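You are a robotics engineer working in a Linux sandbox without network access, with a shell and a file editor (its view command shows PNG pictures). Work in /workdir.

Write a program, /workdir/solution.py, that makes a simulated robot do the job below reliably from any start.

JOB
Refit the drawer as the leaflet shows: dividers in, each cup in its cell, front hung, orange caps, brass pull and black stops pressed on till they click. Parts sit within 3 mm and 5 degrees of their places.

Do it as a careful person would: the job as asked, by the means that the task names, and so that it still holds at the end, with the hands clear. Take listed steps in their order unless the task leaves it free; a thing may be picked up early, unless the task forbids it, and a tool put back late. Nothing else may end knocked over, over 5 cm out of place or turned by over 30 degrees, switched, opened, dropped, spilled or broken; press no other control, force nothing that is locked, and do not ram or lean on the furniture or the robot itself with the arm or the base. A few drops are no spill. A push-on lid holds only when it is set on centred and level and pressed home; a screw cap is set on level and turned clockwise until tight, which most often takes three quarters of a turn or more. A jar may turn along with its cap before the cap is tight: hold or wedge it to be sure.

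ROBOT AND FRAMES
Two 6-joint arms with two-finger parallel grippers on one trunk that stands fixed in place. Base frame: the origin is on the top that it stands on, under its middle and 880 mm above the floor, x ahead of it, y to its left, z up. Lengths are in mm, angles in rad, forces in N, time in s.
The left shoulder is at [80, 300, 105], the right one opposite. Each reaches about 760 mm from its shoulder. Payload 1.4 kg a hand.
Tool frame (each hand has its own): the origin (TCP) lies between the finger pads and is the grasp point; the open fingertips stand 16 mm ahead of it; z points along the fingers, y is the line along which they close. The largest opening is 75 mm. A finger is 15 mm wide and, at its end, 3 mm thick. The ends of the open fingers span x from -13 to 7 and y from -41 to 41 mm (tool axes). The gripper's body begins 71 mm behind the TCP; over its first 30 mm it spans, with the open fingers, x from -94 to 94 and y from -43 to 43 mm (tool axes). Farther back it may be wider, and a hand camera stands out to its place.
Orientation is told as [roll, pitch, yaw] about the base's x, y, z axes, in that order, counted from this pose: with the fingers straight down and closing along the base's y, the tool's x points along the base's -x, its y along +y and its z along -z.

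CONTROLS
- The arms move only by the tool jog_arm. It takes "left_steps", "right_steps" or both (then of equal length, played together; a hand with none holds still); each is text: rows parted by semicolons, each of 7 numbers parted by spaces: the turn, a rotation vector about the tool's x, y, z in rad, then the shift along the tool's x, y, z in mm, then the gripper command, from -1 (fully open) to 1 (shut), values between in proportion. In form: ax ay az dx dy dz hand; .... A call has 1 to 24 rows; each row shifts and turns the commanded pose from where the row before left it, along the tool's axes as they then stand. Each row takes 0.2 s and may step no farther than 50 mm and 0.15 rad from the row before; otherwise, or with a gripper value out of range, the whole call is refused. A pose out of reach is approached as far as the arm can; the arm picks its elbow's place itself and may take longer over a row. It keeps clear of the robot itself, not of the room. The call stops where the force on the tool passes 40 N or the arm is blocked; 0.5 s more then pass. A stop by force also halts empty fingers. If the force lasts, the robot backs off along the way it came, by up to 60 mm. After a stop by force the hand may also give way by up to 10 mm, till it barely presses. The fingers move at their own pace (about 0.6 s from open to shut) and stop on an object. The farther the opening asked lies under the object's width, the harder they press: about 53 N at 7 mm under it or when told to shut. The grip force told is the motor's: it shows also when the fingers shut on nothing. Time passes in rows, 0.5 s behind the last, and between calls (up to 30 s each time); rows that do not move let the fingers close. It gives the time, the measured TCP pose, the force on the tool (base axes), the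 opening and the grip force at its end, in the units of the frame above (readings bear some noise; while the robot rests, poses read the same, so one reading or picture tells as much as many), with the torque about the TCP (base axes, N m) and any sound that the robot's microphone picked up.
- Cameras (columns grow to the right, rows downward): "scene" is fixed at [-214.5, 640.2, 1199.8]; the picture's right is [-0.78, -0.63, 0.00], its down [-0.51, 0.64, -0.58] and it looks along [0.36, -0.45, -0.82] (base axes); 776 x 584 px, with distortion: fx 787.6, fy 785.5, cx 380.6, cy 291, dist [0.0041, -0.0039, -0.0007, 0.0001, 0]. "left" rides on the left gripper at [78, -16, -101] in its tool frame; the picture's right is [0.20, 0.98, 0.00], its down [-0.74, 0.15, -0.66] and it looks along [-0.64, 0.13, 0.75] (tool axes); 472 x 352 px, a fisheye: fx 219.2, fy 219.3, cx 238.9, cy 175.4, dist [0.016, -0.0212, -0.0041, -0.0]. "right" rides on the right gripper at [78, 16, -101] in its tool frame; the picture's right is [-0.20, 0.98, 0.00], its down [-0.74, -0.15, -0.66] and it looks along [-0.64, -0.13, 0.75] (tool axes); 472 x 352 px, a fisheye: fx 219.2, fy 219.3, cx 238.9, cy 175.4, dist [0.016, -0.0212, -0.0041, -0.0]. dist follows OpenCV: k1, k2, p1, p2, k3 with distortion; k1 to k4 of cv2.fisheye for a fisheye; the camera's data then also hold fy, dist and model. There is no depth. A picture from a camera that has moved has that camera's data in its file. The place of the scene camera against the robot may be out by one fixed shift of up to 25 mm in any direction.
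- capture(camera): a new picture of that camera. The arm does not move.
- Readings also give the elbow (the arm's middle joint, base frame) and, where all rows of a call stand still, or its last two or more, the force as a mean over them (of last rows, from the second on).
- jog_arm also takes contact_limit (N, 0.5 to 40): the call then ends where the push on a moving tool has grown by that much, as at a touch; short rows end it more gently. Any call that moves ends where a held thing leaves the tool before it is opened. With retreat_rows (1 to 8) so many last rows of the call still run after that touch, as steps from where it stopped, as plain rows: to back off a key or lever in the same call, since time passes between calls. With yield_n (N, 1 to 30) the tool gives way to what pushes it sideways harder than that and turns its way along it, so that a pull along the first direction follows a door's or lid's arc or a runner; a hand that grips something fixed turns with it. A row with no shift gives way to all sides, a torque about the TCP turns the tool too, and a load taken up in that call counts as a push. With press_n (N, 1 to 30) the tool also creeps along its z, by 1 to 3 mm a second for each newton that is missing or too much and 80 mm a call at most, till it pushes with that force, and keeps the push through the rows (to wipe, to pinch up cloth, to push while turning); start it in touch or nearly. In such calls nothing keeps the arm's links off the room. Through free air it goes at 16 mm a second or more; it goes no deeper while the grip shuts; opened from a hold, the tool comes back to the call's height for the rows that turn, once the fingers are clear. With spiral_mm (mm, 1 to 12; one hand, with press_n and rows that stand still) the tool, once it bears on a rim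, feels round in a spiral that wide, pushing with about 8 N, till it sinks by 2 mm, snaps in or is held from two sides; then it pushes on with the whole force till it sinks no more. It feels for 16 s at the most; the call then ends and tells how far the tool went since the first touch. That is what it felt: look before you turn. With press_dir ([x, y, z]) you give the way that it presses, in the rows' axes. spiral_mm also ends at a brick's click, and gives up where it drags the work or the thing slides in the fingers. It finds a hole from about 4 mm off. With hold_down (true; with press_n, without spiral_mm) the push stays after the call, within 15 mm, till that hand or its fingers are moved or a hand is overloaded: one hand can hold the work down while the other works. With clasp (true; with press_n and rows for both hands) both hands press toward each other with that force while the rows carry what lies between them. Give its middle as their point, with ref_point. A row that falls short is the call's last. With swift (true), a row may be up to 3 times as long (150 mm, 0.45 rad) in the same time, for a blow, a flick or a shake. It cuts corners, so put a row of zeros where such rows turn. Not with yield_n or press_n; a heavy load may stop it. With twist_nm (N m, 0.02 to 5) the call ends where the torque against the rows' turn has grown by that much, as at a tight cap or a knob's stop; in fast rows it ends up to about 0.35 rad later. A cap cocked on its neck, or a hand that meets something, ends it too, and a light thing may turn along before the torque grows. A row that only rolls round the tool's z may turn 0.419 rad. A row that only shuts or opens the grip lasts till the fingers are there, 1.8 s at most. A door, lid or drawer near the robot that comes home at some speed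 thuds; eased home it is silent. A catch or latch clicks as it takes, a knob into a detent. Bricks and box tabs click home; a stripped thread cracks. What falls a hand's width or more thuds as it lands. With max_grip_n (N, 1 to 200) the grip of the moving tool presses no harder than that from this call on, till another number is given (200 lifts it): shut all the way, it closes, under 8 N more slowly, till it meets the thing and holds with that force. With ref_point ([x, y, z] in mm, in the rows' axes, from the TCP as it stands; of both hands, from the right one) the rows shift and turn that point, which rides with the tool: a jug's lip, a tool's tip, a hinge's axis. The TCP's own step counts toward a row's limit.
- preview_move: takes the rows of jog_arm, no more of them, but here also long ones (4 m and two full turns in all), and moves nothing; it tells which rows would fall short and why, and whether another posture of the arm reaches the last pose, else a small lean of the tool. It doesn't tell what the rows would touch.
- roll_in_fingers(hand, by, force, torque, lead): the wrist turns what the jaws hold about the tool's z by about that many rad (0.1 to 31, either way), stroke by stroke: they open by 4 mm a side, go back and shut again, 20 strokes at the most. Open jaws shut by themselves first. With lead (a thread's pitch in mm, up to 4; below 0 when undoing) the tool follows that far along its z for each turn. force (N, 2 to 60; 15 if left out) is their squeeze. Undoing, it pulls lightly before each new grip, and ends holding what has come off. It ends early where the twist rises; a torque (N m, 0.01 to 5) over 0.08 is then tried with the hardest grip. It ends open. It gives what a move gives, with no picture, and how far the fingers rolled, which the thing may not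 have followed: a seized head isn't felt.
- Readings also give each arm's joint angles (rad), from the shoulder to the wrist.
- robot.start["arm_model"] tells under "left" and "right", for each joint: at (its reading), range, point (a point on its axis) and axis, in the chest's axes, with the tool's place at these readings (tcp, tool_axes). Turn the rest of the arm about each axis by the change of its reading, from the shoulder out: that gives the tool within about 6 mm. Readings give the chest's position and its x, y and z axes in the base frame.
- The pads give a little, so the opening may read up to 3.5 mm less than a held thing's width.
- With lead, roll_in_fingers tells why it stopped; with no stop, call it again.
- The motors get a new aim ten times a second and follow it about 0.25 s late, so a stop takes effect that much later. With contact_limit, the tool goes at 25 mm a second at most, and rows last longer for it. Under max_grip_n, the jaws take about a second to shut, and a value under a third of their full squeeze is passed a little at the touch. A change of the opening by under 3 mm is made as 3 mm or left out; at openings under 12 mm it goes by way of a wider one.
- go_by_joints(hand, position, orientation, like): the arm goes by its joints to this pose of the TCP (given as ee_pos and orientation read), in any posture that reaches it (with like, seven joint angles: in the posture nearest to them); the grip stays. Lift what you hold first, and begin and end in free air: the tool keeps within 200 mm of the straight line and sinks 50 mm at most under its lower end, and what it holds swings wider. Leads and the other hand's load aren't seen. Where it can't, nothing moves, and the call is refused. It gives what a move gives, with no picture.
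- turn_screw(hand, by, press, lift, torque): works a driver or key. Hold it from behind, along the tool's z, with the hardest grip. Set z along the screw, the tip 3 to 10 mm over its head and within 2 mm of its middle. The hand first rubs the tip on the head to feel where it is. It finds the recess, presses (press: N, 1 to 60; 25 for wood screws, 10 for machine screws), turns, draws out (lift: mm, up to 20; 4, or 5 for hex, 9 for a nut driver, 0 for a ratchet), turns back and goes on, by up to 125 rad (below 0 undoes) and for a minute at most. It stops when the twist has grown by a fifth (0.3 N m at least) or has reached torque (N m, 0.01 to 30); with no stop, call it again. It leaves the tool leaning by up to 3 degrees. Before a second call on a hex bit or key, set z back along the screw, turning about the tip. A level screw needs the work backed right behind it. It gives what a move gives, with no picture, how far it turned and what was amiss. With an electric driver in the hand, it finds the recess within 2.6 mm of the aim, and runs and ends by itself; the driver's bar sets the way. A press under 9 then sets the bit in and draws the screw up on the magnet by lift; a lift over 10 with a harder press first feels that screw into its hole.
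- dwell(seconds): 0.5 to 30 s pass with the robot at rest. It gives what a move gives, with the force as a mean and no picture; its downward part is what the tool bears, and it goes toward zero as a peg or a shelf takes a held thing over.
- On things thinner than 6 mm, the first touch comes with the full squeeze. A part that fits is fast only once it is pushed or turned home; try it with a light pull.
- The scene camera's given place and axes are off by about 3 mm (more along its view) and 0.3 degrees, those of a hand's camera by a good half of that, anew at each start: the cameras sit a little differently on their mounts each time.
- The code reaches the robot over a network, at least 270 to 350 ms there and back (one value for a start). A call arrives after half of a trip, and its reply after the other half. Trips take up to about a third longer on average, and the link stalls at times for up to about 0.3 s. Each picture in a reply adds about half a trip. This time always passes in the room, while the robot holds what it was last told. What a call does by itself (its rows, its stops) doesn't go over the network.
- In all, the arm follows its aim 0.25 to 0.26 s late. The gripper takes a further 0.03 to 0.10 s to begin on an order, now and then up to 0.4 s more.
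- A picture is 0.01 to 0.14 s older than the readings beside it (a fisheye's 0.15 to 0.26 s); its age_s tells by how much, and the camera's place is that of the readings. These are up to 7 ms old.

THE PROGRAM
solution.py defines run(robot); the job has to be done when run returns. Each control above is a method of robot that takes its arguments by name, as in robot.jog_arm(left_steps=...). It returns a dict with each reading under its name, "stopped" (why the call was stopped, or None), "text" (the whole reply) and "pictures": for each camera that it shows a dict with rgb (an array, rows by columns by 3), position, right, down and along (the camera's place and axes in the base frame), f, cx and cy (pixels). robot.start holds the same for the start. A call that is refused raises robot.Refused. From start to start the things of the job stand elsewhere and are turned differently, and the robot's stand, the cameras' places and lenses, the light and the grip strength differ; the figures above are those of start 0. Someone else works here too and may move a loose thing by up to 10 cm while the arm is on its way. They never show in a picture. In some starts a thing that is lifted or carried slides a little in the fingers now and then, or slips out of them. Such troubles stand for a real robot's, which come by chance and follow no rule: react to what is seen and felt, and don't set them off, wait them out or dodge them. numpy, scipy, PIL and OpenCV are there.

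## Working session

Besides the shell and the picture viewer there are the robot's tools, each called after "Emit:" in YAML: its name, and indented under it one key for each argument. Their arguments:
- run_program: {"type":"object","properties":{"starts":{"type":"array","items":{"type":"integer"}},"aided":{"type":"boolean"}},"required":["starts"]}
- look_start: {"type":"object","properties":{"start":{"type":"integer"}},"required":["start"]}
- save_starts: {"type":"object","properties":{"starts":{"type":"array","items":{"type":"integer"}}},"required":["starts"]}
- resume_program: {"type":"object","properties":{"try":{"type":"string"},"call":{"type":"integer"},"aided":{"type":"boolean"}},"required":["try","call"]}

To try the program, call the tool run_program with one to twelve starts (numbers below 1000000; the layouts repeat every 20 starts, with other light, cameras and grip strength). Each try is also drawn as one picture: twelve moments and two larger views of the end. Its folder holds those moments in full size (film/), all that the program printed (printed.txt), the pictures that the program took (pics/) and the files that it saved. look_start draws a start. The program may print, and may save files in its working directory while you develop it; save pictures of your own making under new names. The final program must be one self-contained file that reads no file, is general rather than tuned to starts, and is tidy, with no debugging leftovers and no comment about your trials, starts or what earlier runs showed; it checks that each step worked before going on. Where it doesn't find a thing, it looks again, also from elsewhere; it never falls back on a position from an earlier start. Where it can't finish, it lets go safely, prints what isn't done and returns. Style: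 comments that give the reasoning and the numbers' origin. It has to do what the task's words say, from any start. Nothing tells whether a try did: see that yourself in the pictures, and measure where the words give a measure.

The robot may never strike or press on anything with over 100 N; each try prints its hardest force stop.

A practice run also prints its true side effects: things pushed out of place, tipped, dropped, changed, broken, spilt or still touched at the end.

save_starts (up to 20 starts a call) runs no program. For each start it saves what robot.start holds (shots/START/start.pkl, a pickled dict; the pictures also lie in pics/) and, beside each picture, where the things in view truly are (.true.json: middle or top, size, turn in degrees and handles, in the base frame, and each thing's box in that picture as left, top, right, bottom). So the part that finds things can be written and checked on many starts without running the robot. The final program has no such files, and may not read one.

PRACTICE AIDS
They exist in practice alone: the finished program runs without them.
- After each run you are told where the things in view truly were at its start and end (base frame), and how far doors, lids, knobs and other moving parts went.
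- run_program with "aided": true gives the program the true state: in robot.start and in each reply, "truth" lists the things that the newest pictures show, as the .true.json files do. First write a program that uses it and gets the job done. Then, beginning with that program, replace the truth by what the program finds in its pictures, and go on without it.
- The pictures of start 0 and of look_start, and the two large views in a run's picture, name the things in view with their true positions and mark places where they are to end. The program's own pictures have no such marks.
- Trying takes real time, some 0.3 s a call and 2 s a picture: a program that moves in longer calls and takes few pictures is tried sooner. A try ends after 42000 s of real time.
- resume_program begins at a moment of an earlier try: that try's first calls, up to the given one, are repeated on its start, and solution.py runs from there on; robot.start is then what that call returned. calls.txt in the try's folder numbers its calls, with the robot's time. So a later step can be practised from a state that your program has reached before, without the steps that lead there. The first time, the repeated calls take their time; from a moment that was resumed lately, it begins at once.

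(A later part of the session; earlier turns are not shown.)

```bash
cd /workdir && wc -l src/*.py && cat src/a_geometry.py src/b_kit.py
```

```text
  179 src/a_geometry.py
  268 src/b_kit.py
  214 src/c_vision.py
  377 src/d_arm.py
  278 src/e_bench.py
  395 src/f_skills.py
  118 src/g_job.py
 1829 total
import itertools

import cv2
import numpy as np
from scipy.fft import fft2, ifft2
from scipy.ndimage import gaussian_filter1d, maximum_filter, uniform_filter1d
from scipy.spatial.transform import Rotation

inv = np.linalg.inv
norm = np.linalg.norm
RNG = np.random.default_rng(0)
SIDES = (-1, 1)


class Setback(Exception):
    """A step did not work; the caller may look again and try anew."""


# ---------------------------------------------------------------- poses
# Poses are 4 x 4 matrices, and most helpers also take stacks of them.

def frame(shift=(0, 0, 0), turn=(0, 0, 0)):
    """The pose with this shift and this rotation vector."""
    shift, turn = np.broadcast_arrays(np.asarray(shift, float), np.asarray(turn, float))
    pose = np.zeros(shift.shape[:-1] + (4, 4))
    rotation = Rotation.from_rotvec(turn.reshape(-1, 3).copy())
    pose[..., :3, :3] = rotation.as_matrix().reshape(shift.shape + (3,))
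    pose[..., :3, 3] = shift
    pose[..., 3, 3] = 1
    return pose


def upright(x, y, z, yaw=0.0):
    return frame((x, y, z), (0, 0, yaw))


def raised(pose, height):
    return frame((0, 0, height)) @ pose


def turn_of(matrix):
    return Rotation.from_matrix(matrix.reshape(-1, 3, 3)).as_rotvec().reshape(matrix.shape[:-1])


def gap(a, b):
    """Shift and turn, in the outer frame's axes, that take pose a to pose b."""
    turn = turn_of(b[..., :3, :3] @ np.swapaxes(a[..., :3, :3], -1, -2))
    return np.concatenate([b[..., :3, 3] - a[..., :3, 3], turn], -1)


def motion(step, centre):
    """The rigid motion that turns by step[3:] about centre and shifts by step[:3]."""
    return frame(centre + step[:3], step[3:]) @ frame(-centre)


def straight(a, b):
    """Poses on the straight way from a to b, at most 8 mm apart; a itself is left out."""
    step = gap(a, b)
    shares = np.linspace(0, 1, int(norm(step[:3]) / 8) + 2)[1:, None]
    return frame(a[:3, 3] + shares * step[:3], shares * step[3:]) @ frame(-a[:3, 3]) @ a


def unit(vectors):
    return vectors / norm(vectors, axis=-1, keepdims=True)


def carry(pose, points):
    return points @ np.swapaxes(pose[..., :3, :3], -1, -2) + pose[..., None, :3, 3]


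DOWN = frame(turn=(0, np.pi, 0))        # the tool with its fingers straight down


def hand_pose(point, yaw, tilt):
    """Fingers down, leaning about their closing line so that they point away from the camera."""
    return (frame(point, np.multiply.outer(yaw, (0, 0, 1)))
            @ frame(turn=np.multiply.outer(tilt, (0, -1, 0))) @ DOWN)


# ---------------------------------------------------------------- things

class Thing:
    """A rigid body: edges to match in pictures, and blocks that hide and obstruct."""

    def __init__(self, name):
        self.name = name
        self.pose = np.eye(4)
        self.lines = np.zeros((0, 2, 3))    # short straight pieces of its edges
        self.posts = []                     # round uprights (ends, radius): their outline depends on the eye
        self.blocks = np.zeros((0, 6, 4))   # convex solids, six planes each
        self.corners = np.zeros((0, 8, 3))
        self.skin = np.zeros((0, 3))        # points along the blocks' edges

    def line(self, *points):
        """Edges through the points, in pieces short enough to look straight in a fisheye."""
            ends = np.linspace(a, b, max(1, round(norm(np.subtract(a, b)) / 12)) + 1)
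            self.lines = np.concatenate([self.lines, np.stack([ends[:-1], ends[1:]], 1)])

    def ring(self, x, y, z, radius):
        angles = np.linspace(0, 2 * np.pi, 19 if radius > 5 else 7)
        reach = radius / np.cos(angles[1] / 2)      # so that each piece touches the circle
        self.line(*[(x + reach * np.cos(a), y + reach * np.sin(a), z) for a in angles])

    def block(self, xs, ys, zs, end_xs=None, end_ys=None, spacing=12):
        """A box; with end_xs or end_ys it tapers to these ranges at its second z."""
        ranges = (xs, ys), (end_xs or xs, end_ys or ys)
        corners = np.array([(ranges[k][0][i], ranges[k][1][j], zs[k])
                            for i, j, k in np.ndindex(2, 2, 2)], float).reshape(2, 2, 2, 3)
        middle = corners.mean((0, 1, 2))
        planes, skin = [], [self.skin]
        for axis in range(3):
            faces = np.moveaxis(corners, axis, 0).reshape(2, 4, 3)
            for face in faces:
                normal = np.cross(face[3] - face[0], face[2] - face[1])
                normal *= np.sign(normal @ (face[0] - middle)) / norm(normal)
                planes.append([*normal, -normal @ face[0]])
            skin += [np.linspace(a, b, int(norm(a - b) / spacing) + 2) for a, b in zip(*faces)]
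        self.blocks = np.concatenate([self.blocks, [planes]])
        self.corners = np.concatenate([self.corners, corners.reshape(1, 8, 3)])
        skin = np.concatenate(skin)
        self.skin = skin[np.unique(np.round(skin / 2), axis=0, return_index=True)[1]]

    def box(self, xs, ys, zs):
        """A block with all its edges."""
        self.block(xs, ys, zs)
        for z in zs:
            self.line(*[(xs[i], ys[j], z) for i, j in ((0, 0), (0, 1), (1, 1), (1, 0), (0, 0))])
        for x, y in itertools.product(xs, ys):
            self.line((x, y, zs[0]), (x, y, zs[1]))

    def post(self, x, y, zs, radius):
        self.posts.append((np.array([(x, y, z) for z in zs]), radius))
        half = 0.7 * radius                         # a square inside the circle
        self.block((x - half, x + half), (y - half, y + half), zs)

    def edges(self, eye):
        """Its edge pieces in the kit's frame, with the posts' outlines as seen from eye."""
        eye = carry(inv(self.pose), eye[None])[0]
        pieces = [self.lines]
        for ends, radius in self.posts:
            x, y, _ = eye - ends.mean(0)
            spread = np.arccos(radius / max(np.hypot(x, y), radius))
            pieces += [[ends + (radius * np.cos(a), radius * np.sin(a), 0)]
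                       for a in np.arctan2(y, x) + np.array([-spread, spread])]
        return carry(self.pose, np.concatenate(pieces))

    def solids(self):
        return self.blocks @ inv(self.pose)


def solids_of(things):
    return np.concatenate([thing.solids() for thing in things])


def room(points, solids):
    """For each point its distance from the nearest solid, a little short at corners."""
    planes = np.swapaxes(solids, 0, 1).astype(np.float32)
    flat, nearest = points.reshape(-1, 3).astype(np.float32), []
    for some in np.array_split(flat, len(flat) // 1000 + 1):     # in batches, to spare memory
        outside = some @ planes[0, :, :3].T + planes[0, :, 3]
        for plane in planes[1:]:
            np.maximum(outside, some @ plane[:, :3].T + plane[:, 3], out=outside)
        nearest.append(outside.min(1))
    return np.concatenate(nearest).reshape(points.shape[:-1])


def hidden(points, eye, solids):
    """Which points lie behind a solid. These shrink a little, so as not to hide their own edges."""
    enter = np.zeros((len(points), len(solids)), np.float32)
    leave = np.ones_like(enter)
    for plane in np.swapaxes(solids, 0, 1):
        here = (points @ plane[:, :3].T + plane[:, 3] + 0.15).astype(np.float32)
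        fall = here - (plane[:, :3] @ eye + plane[:, 3] + 0.15).astype(np.float32)
        cut = here / np.where(np.abs(fall) < 1e-6, 1e-6, fall)
        enter = np.where(fall > -1e-6, np.maximum(enter, cut), enter)
        leave = np.where(fall > -1e-6, leave, np.minimum(leave, cut))
    return (enter < leave).any(1)


# ---------------------------------------------------------------- the kit
# Sizes are the kit's own, in mm. The kit's frame has its origin on the table under the
# drawer's middle, x toward the drawer's back and z up.

BOARD, FLOOR, RIM = 16.0, 30.0, 85.8        # heights: work board, drawer floor, wall tops
LONG_GROOVES, SHORT_GROOVES = (34, -34), (-90, -30, 30, 90)
FRONT_STUDS = [(-87, -126), (-87, 126)]
BACK_STUDS = [(108, -120), (108, 120)]
FRONT_STUD_TOP, BACK_STUD_TOP = 99.0, 95.0

# The parts' colours in the hand cameras, as logarithms: red over green, blue over green, brightness.
COLOURS = dict(red=(1.07, -0.13, 4.0), blue=(-0.46, 0.54, 4.0), yellow=(0.3, -1.1, 4.3),
               white=(0.05, -0.08, 4.9), orange=(0.47, -0.58, 4.9), black=(0.08, -0.04, 4.1),
               brass=(0.24, -0.64, 4.8), sage=(-0.03, -0.12, 5.2), walnut=(0.33, -0.27, 4.4),
               birch=(0.27, -0.38, 5.0))
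COLOUR_SCATTER = np.array([0.08, 0.1, 0.35])


def spans(half, cuts, width):
    """What is left of -half..half between cuts of this width."""
    ends = [-half] + [c + s * width / 2 for c in sorted(cuts) for s in SIDES] + [half]
    return list(zip(ends[::2], ends[1::2]))


def make_drawer():
    """200 x 300 inside; 8 mm walls lined with 4 mm plates, whose 6.6 mm gaps are the grooves."""
    drawer = Thing("drawer")
    outline = [(112, 162), (112, -162), (-112, -162), (-112, 162), (112, 162)]
    for z in (24, RIM):
        drawer.line(*[(x, y, z) for x, y in outline])
    drawer.block((-112, 112), (-162, 162), (BOARD, FLOOR))
    for x, y in outline[1:]:
        drawer.line((x, y, 24), (x, y, RIM))
    for s in SIDES:
        drawer.block((104 * s, 112 * s), (-162, 162), (FLOOR, RIM))
        drawer.block((-112, 112), (154 * s, 162 * s), (FLOOR, RIM))
        for a, b in spans(150, SHORT_GROOVES, 6.6):
            drawer.block((100 * s, 104 * s), (a, b), (FLOOR, RIM - 2))
            drawer.line((100 * s, a, RIM - 5), (100 * s, a, FLOOR), (100 * s, b, FLOOR),
                        (100 * s, b, RIM - 5))
            drawer.line((100 * s, a + 3, RIM), (100 * s, b - 3, RIM))
        for a, b in spans(100, LONG_GROOVES, 6.6):
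            drawer.block((a, b), (150 * s, 154 * s), (FLOOR, RIM - 2))
            drawer.line((a, 150 * s, RIM - 5), (a, 150 * s, FLOOR), (b, 150 * s, FLOOR),
                        (b, 150 * s, RIM - 5))
            drawer.line((a + 3, 150 * s, RIM), (b - 3, 150 * s, RIM))
        # The corner blocks that carry the front's studs.
        drawer.block((-100, -75), (114 * s, 150 * s), (FLOOR, RIM))
        drawer.line((-75, 114 * s, FLOOR), (-75, 114 * s, RIM))
        for z in (FLOOR, RIM):
            drawer.line((-100, 114 * s, z), (-75, 114 * s, z), (-75, 150 * s, z))
    for x, y in FRONT_STUDS:
        drawer.post(x, y, (RIM, FRONT_STUD_TOP - 2), 2.9)
    for x, y in BACK_STUDS:
        drawer.post(x, y, (RIM, BACK_STUD_TOP - 2), 2.9)
    return drawer


def make_board():
    """The work board with the blocks that hold the drawer and the leaflet's plinth."""
    board = Thing("board")
    board.block((-147, 210), (-430, 430), (0, BOARD))
    board.line((-147, -430, BOARD), (-147, 430, BOARD))
    board.block((-1000, 1000), (-1000, 1000), (-50, 0))
    board.block((124, 300), (-199.3, 199.3), (BOARD, 60))
    for s in SIDES:
        board.line((124, 199.3 * s, 60), (124, 199.3 * s, BOARD), (200, 199.3 * s, BOARD))
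        board.box((-87, -37), (162 * s, 174.3 * s), (BOARD, 40.5))
        board.box((43, 93), (162 * s, 174.3 * s), (BOARD, 40.5))
        board.block((-122, -112), (85 * s, 135 * s), (BOARD, 25))
    return board


# The leaflet's plan "from above": where it shows the drawer's middle (y, z), and its scale.
PLAN_MIDDLE, PLAN_SCALE = np.array([-101, 51.4]), 0.259
CELLS = np.array(list(itertools.product((-68.5, 0, 68.5), (-120, -60, 0, 60, 120))))


def make_leaflet():
    """It leans back by 30 degrees; its frame has z up the sheet and x into it."""
    leaflet = Thing("leaflet")
    leaflet.block((0, 10), (-210.8, 210.8), (0, 300))
    leaflet.line((0, -210.8, 280), (0, -210.8, 0), (0, 210.8, 0), (0, 210.8, 280))
    leaflet.pose = frame((127.2, 0, 64.5), (0, np.pi / 6, 0))
    return leaflet


def make_hand(opening):
    """A gripper in its tool frame. Its wedge fingers flare on the side away from the camera;
    the hollow of that flare counts as filled."""
    hand = Thing("hand")
    for s in SIDES:
        def across(thickness):
            return s * opening / 2, s * (opening / 2 + thickness)
        hand.block((-5, 5), across(3), (16, 0), (-23, 7), across(6), spacing=6)
        hand.block((-23, 7), across(6), (0, -59), (-94, 10), across(23), spacing=8)
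        hand.block((-94, 10), across(23), (-59, -72), (-94, 11), across(27), spacing=20)
    hand.block((-94, 3), (-46, 46), (-72, -100), spacing=30)
    hand.block((-76, -12), (-32, 32), (-100, -260), spacing=60)
    return hand


class Grip:
    """A tool pose in a part's frame, and the part's width between the pads.

    The open hand may come down shy of that pose, along its closing line; the fingers then
    slide the part over as they shut.
    """

    def __init__(self, pose, width, cost=0.0, shy=0.0):
        self.pose, self.width, self.cost = pose, width, cost + abs(shy) / 10
        self.taking = pose @ frame((0, shy, 0))
        self.wide = min(width + 2 * max(10, abs(shy) + 6), 75)      # the opening to take it
        self.narrow = min(width + 9, 75)                            # and to let go of it


class Part(Thing):
    """A thing to fit. Its frame has z up and its origin in the middle of its underside."""

    def __init__(self, name, size, colour):
        super().__init__(name)
        self.size, self.colour = np.array(size, float), COLOURS[colour]
        # Errors of place are judged at its marks, and its colour at its patches.
        self.marks = np.array([(i, j, 0) for i in SIDES for j in SIDES]) * self.size / 2
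        self.patches = np.vstack([self.marks * share for share in (0, 0.25, 0.5)]) + (0, 0, size[2])
        self.turns = (0, np.pi)         # turns about z that leave it looking the same
        self.squeeze = 200              # N; 200 is the full grip
        self.give = 4.5                 # mm that the opening may read under its width
        self.weight = 0.3               # N
        self.stands = (0,)              # how far above the board it may be stored
        self.holders = Thing("holders")     # what it is stored in, which stays behind
        self.movable = False            # it stands free, so that someone may shift it
        self.small = max(size) < 25     # in the hand, the fingers hide it from the other hand's camera
        self.pokes = []                 # for a push fit: tool poses whose shut fingertips press it home
        self.grips = []
        self.lift = size[2] + 22        # so far up it is clear of its neighbours
        self.gate = RIM - FLOOR         # how far above its place it may first catch on something
        self.sway = (7, 7)              # mm along its x and y by which it is stirred where it catches
        self.entry = None               # poses against its place: it arrives, is measured, goes in
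        self.found = False              # its pose is known well enough to keep clear of it
        self.known = False              # its pose is measured and it has not been touched since
        self.goes = 0                   # how often it was tried in vain in the present grip
        self.snapped = False            # it was heard to snap home
        self.placed = False

    def add_grips(self, height, ahead, widths, tilts, shies=(0,)):
        """Grips from above. The point of the pads that is so far ahead of the tool's origin
        comes to this height; widths maps the hand's yaw to the part's width that way."""
        self.grips += [Grip(hand_pose((0, 0, height), yaw, tilt) @ frame((0, 0, -ahead)), width, abs(tilt), shy)
                       for (yaw, width), tilt, shy in itertools.product(widths.items(), tilts, shies)]

    def add_pokes(self, x):
        """The fingers end in an arc of about 8 mm radius, whose middle comes over this x."""
        self.pokes = [Grip(hand_pose((x, 0, self.size[2] + 8), yaw, tilt) @ frame((0.5, 0, -8)), 0, 2 * tilt)
                      for yaw in np.arange(12) * np.pi / 6 for tilt in (0, 0.1, 0.2, 0.3, 0.4)]

    def set_entry(self, *waypoints):
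        """Waypoints are a shift along its x, a height over the gate, and a dip of its x end."""
        self.entry = np.array([frame((x, 0, self.gate + z), (0, dip, 0)) for x, z, dip in waypoints])


def make_divider(name, length, notches, notch_z):
    """6 x 36 mm strips with 6.6 mm notches that reach half way, from notch_z."""
    part = Part(name, (length, 6, 36), "walnut")
    part.block((-length / 2, length / 2), (-3, 3), (18, 36 - notch_z))
    for y in (-3, 3):
        part.line((-length / 2, y, notch_z), (-length / 2, y, 36 - notch_z),
                  (length / 2, y, 36 - notch_z), (length / 2, y, notch_z))
    for a, b in spans(length / 2, notches, 6.6):
        part.block((a, b), (-3, 3), (18, notch_z))
        part.line(*[(x, y, notch_z) for x, y in ((a, -3), (b, -3), (b, 3), (a, 3), (a, -3))])
    for x, y in itertools.product(notches, (-3, 3)):
        part.line((x - 3.3, y, notch_z), (x - 3.3, y, 18), (x + 3.3, y, 18), (x + 3.3, y, notch_z))
    for s in SIDES:
        part.line((s * length / 2, -3, 36 - notch_z), (s * length / 2, 3, 36 - notch_z))
    part.patches[:, 2] -= 6
    part.add_grips(27, 0, {0: 6, np.pi: 6}, (0.18, 0.26, 0.35, 0.44, 0.53, 0.62))
    # Level, it has only 1 mm to spare at either end. So one end goes in first, aimed at the
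    # middle of its 4 mm deep groove, and is pushed to that groove's bottom to clear the other.
    dip = 12 / length
    # The arm's friction swallows some 4 mm of that push.
    part.set_entry((-1.5, 32, dip), (-1.5, 12, dip), (-1.5, 0, dip), (5.5, 0, dip), (5.5, -5, 0), (1, -8, 0))
    return part


def make_cup(colour):
    """Thin-walled, with rounded corners; it narrows by 2.8 mm a side toward its foot."""
    part = Part(colour + " cup", (60, 52, 52), colour)
    for x, y in ((30, 22), (26, 26)):
        part.block((2.8 - x, x - 2.8), (2.8 - y, y - 2.8), (0, 51), (-x, x), (-y, y))
    for x, y, z in ((30.3, 26.3, 52), (27.8, 23.8, 52), (27.3, 23.3, 0)):
        for s in SIDES:
            part.line((4 - x, s * y, z), (x - 4, s * y, z))
            part.line((s * x, 4 - y, z), (s * x, y - 4, z))
    for i, j in itertools.product(SIDES, SIDES):
        ends = np.linspace((23.4 * i, 19.4 * j, 2), (26.2 * i, 22.2 * j, 50), 4)
        part.posts += [(ends[k:k + 2], 4) for k in range(3)]
    part.squeeze, part.movable = 14, True
    # The fingertips stay above the dividers, whose tops are 16 mm under a seated cup's rim.
    part.add_grips(47, 10, {0: 52, np.pi: 52, np.pi / 2: 60, -np.pi / 2: 60}, (0, 0.15, 0.3, 0.45, 0.6))
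    part.set_entry((0, 26, 0), (0, 6, 0), (0, -8, 0))
    return part


def make_plug(name, colour, diameter, height, stud):
    """A cap or a stop: round, with a hole from below and a dome of about 2 mm on top."""
    part = Part(name, (diameter, diameter, height), colour)
    part.post(0, 0, (0.7, height - 2.2), diameter / 2)
    for z in (0.7, height - 2.2):
        part.ring(0, 0, z, diameter / 2 - 0.2)
    part.marks = np.array([(0, 0, 0), (0, 0, height)])
    part.turns = np.arange(12) * np.pi / 6
    part.weight, part.movable = 0.05, True
    part.add_pokes(0)
    # The fingertips stay 4 mm above its underside, so that they don't land before it is home.
    part.add_grips(9.5, 11, {yaw: diameter for yaw in part.turns}, (0, 0.15, 0.3, 0.45, 0.6))
    part.gate = stud
    part.set_entry((0, 32, 0), (0, 5, 0), (0, -6, 0))
    return part


BRACKET_UNDERSIDE, BRACKET_TOP = 56.8, 59.6     # above the front's lower edge


def make_front():
    """The front panel, with two brackets toward x and two pins for the pull."""
    part = Part("front", (18, 360, 85), "sage")
    part.box((-9, 9), (-180, 180), (0, 85))
    for s in SIDES:
        part.box((9, 44), (115 * s, 137 * s), (BRACKET_UNDERSIDE, BRACKET_TOP))
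        part.box((9, 11.5), (115 * s, 137 * s), (BRACKET_TOP, 77))
        part.ring(34, 126 * s, BRACKET_TOP, 3.4)
        part.post(0, 22 * s, (85, 91), 2)
        part.holders.block((-15, 15), (86 * s, 104 * s), (0, 26))
    part.turns, part.weight = (0,), 3.0
    # The fingertips stay above the drawer's front wall, which ends 28 mm under the hung front's top.
    part.add_grips(78, 0, {np.pi / 2: 18, -np.pi / 2: 18}, (0, 0.15, 0.3, 0.45))
    # It comes from ahead of the drawer and is laid against its wall, which squares it to the studs.
    part.lift, part.gate, part.sway = 45, FRONT_STUD_TOP - RIM, (0, 10)
    part.set_entry((-22, 18, 0), (-4, 6, 0), (2, 5, 0), (2, -7, 0))
    return part


PULL_HOLES, PULL_SEAT = 6.8, 10.0       # where its holes are in x, and its seat above its lips' ends


def make_pull():
    """A channel with 2.5 mm lips. Its thick half, with two holes, lies on the front's top edge."""
    part = Part("brass pull", (40.4, 72, 15.6), "brass")
    part.block((-20.2, 20.2), (-36, 36), (13, 15.6))
    part.block((-2.5, 20.2), (-36, 36), (PULL_SEAT, 15.6))
    profile = [(-20.2, 15.6), (-20.2, 0), (-17.7, 0), (-17.7, 13), (-2.5, 13), (-2.5, PULL_SEAT),
               (17.7, PULL_SEAT), (17.7, 0), (20.2, 0), (20.2, 15.6), (-20.2, 15.6)]
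    for s in SIDES:
        part.block((17.7 * s, 20.2 * s), (-36, 36), (0, 13))
        part.line(*[(x, 36 * s, z) for x, z in profile])
        part.ring(PULL_HOLES, 22 * s, 15.6, 2.6)
        for z in (0, 15.6):
            part.line((20.2 * s, -36, z), (20.2 * s, 36, z))
    part.holders.block((-2, 16), (-30, 30), (-6, PULL_SEAT))
    part.turns, part.weight, part.stands = (0,), 1.0, (6, 0)
    part.add_pokes(PULL_HOLES)
    part.add_grips(8, 9, {np.pi / 2: 40.4, -np.pi / 2: 40.4}, (-0.3, -0.15, 0, 0.15, 0.3),
                   shies=(0, -5, 5, -10, 10))
    part.gate = 7                       # the pins stand 7 mm over the hung front
    part.set_entry((0, 25, 0), (0, 8, 0), (0, -5, 0))
    return part
```

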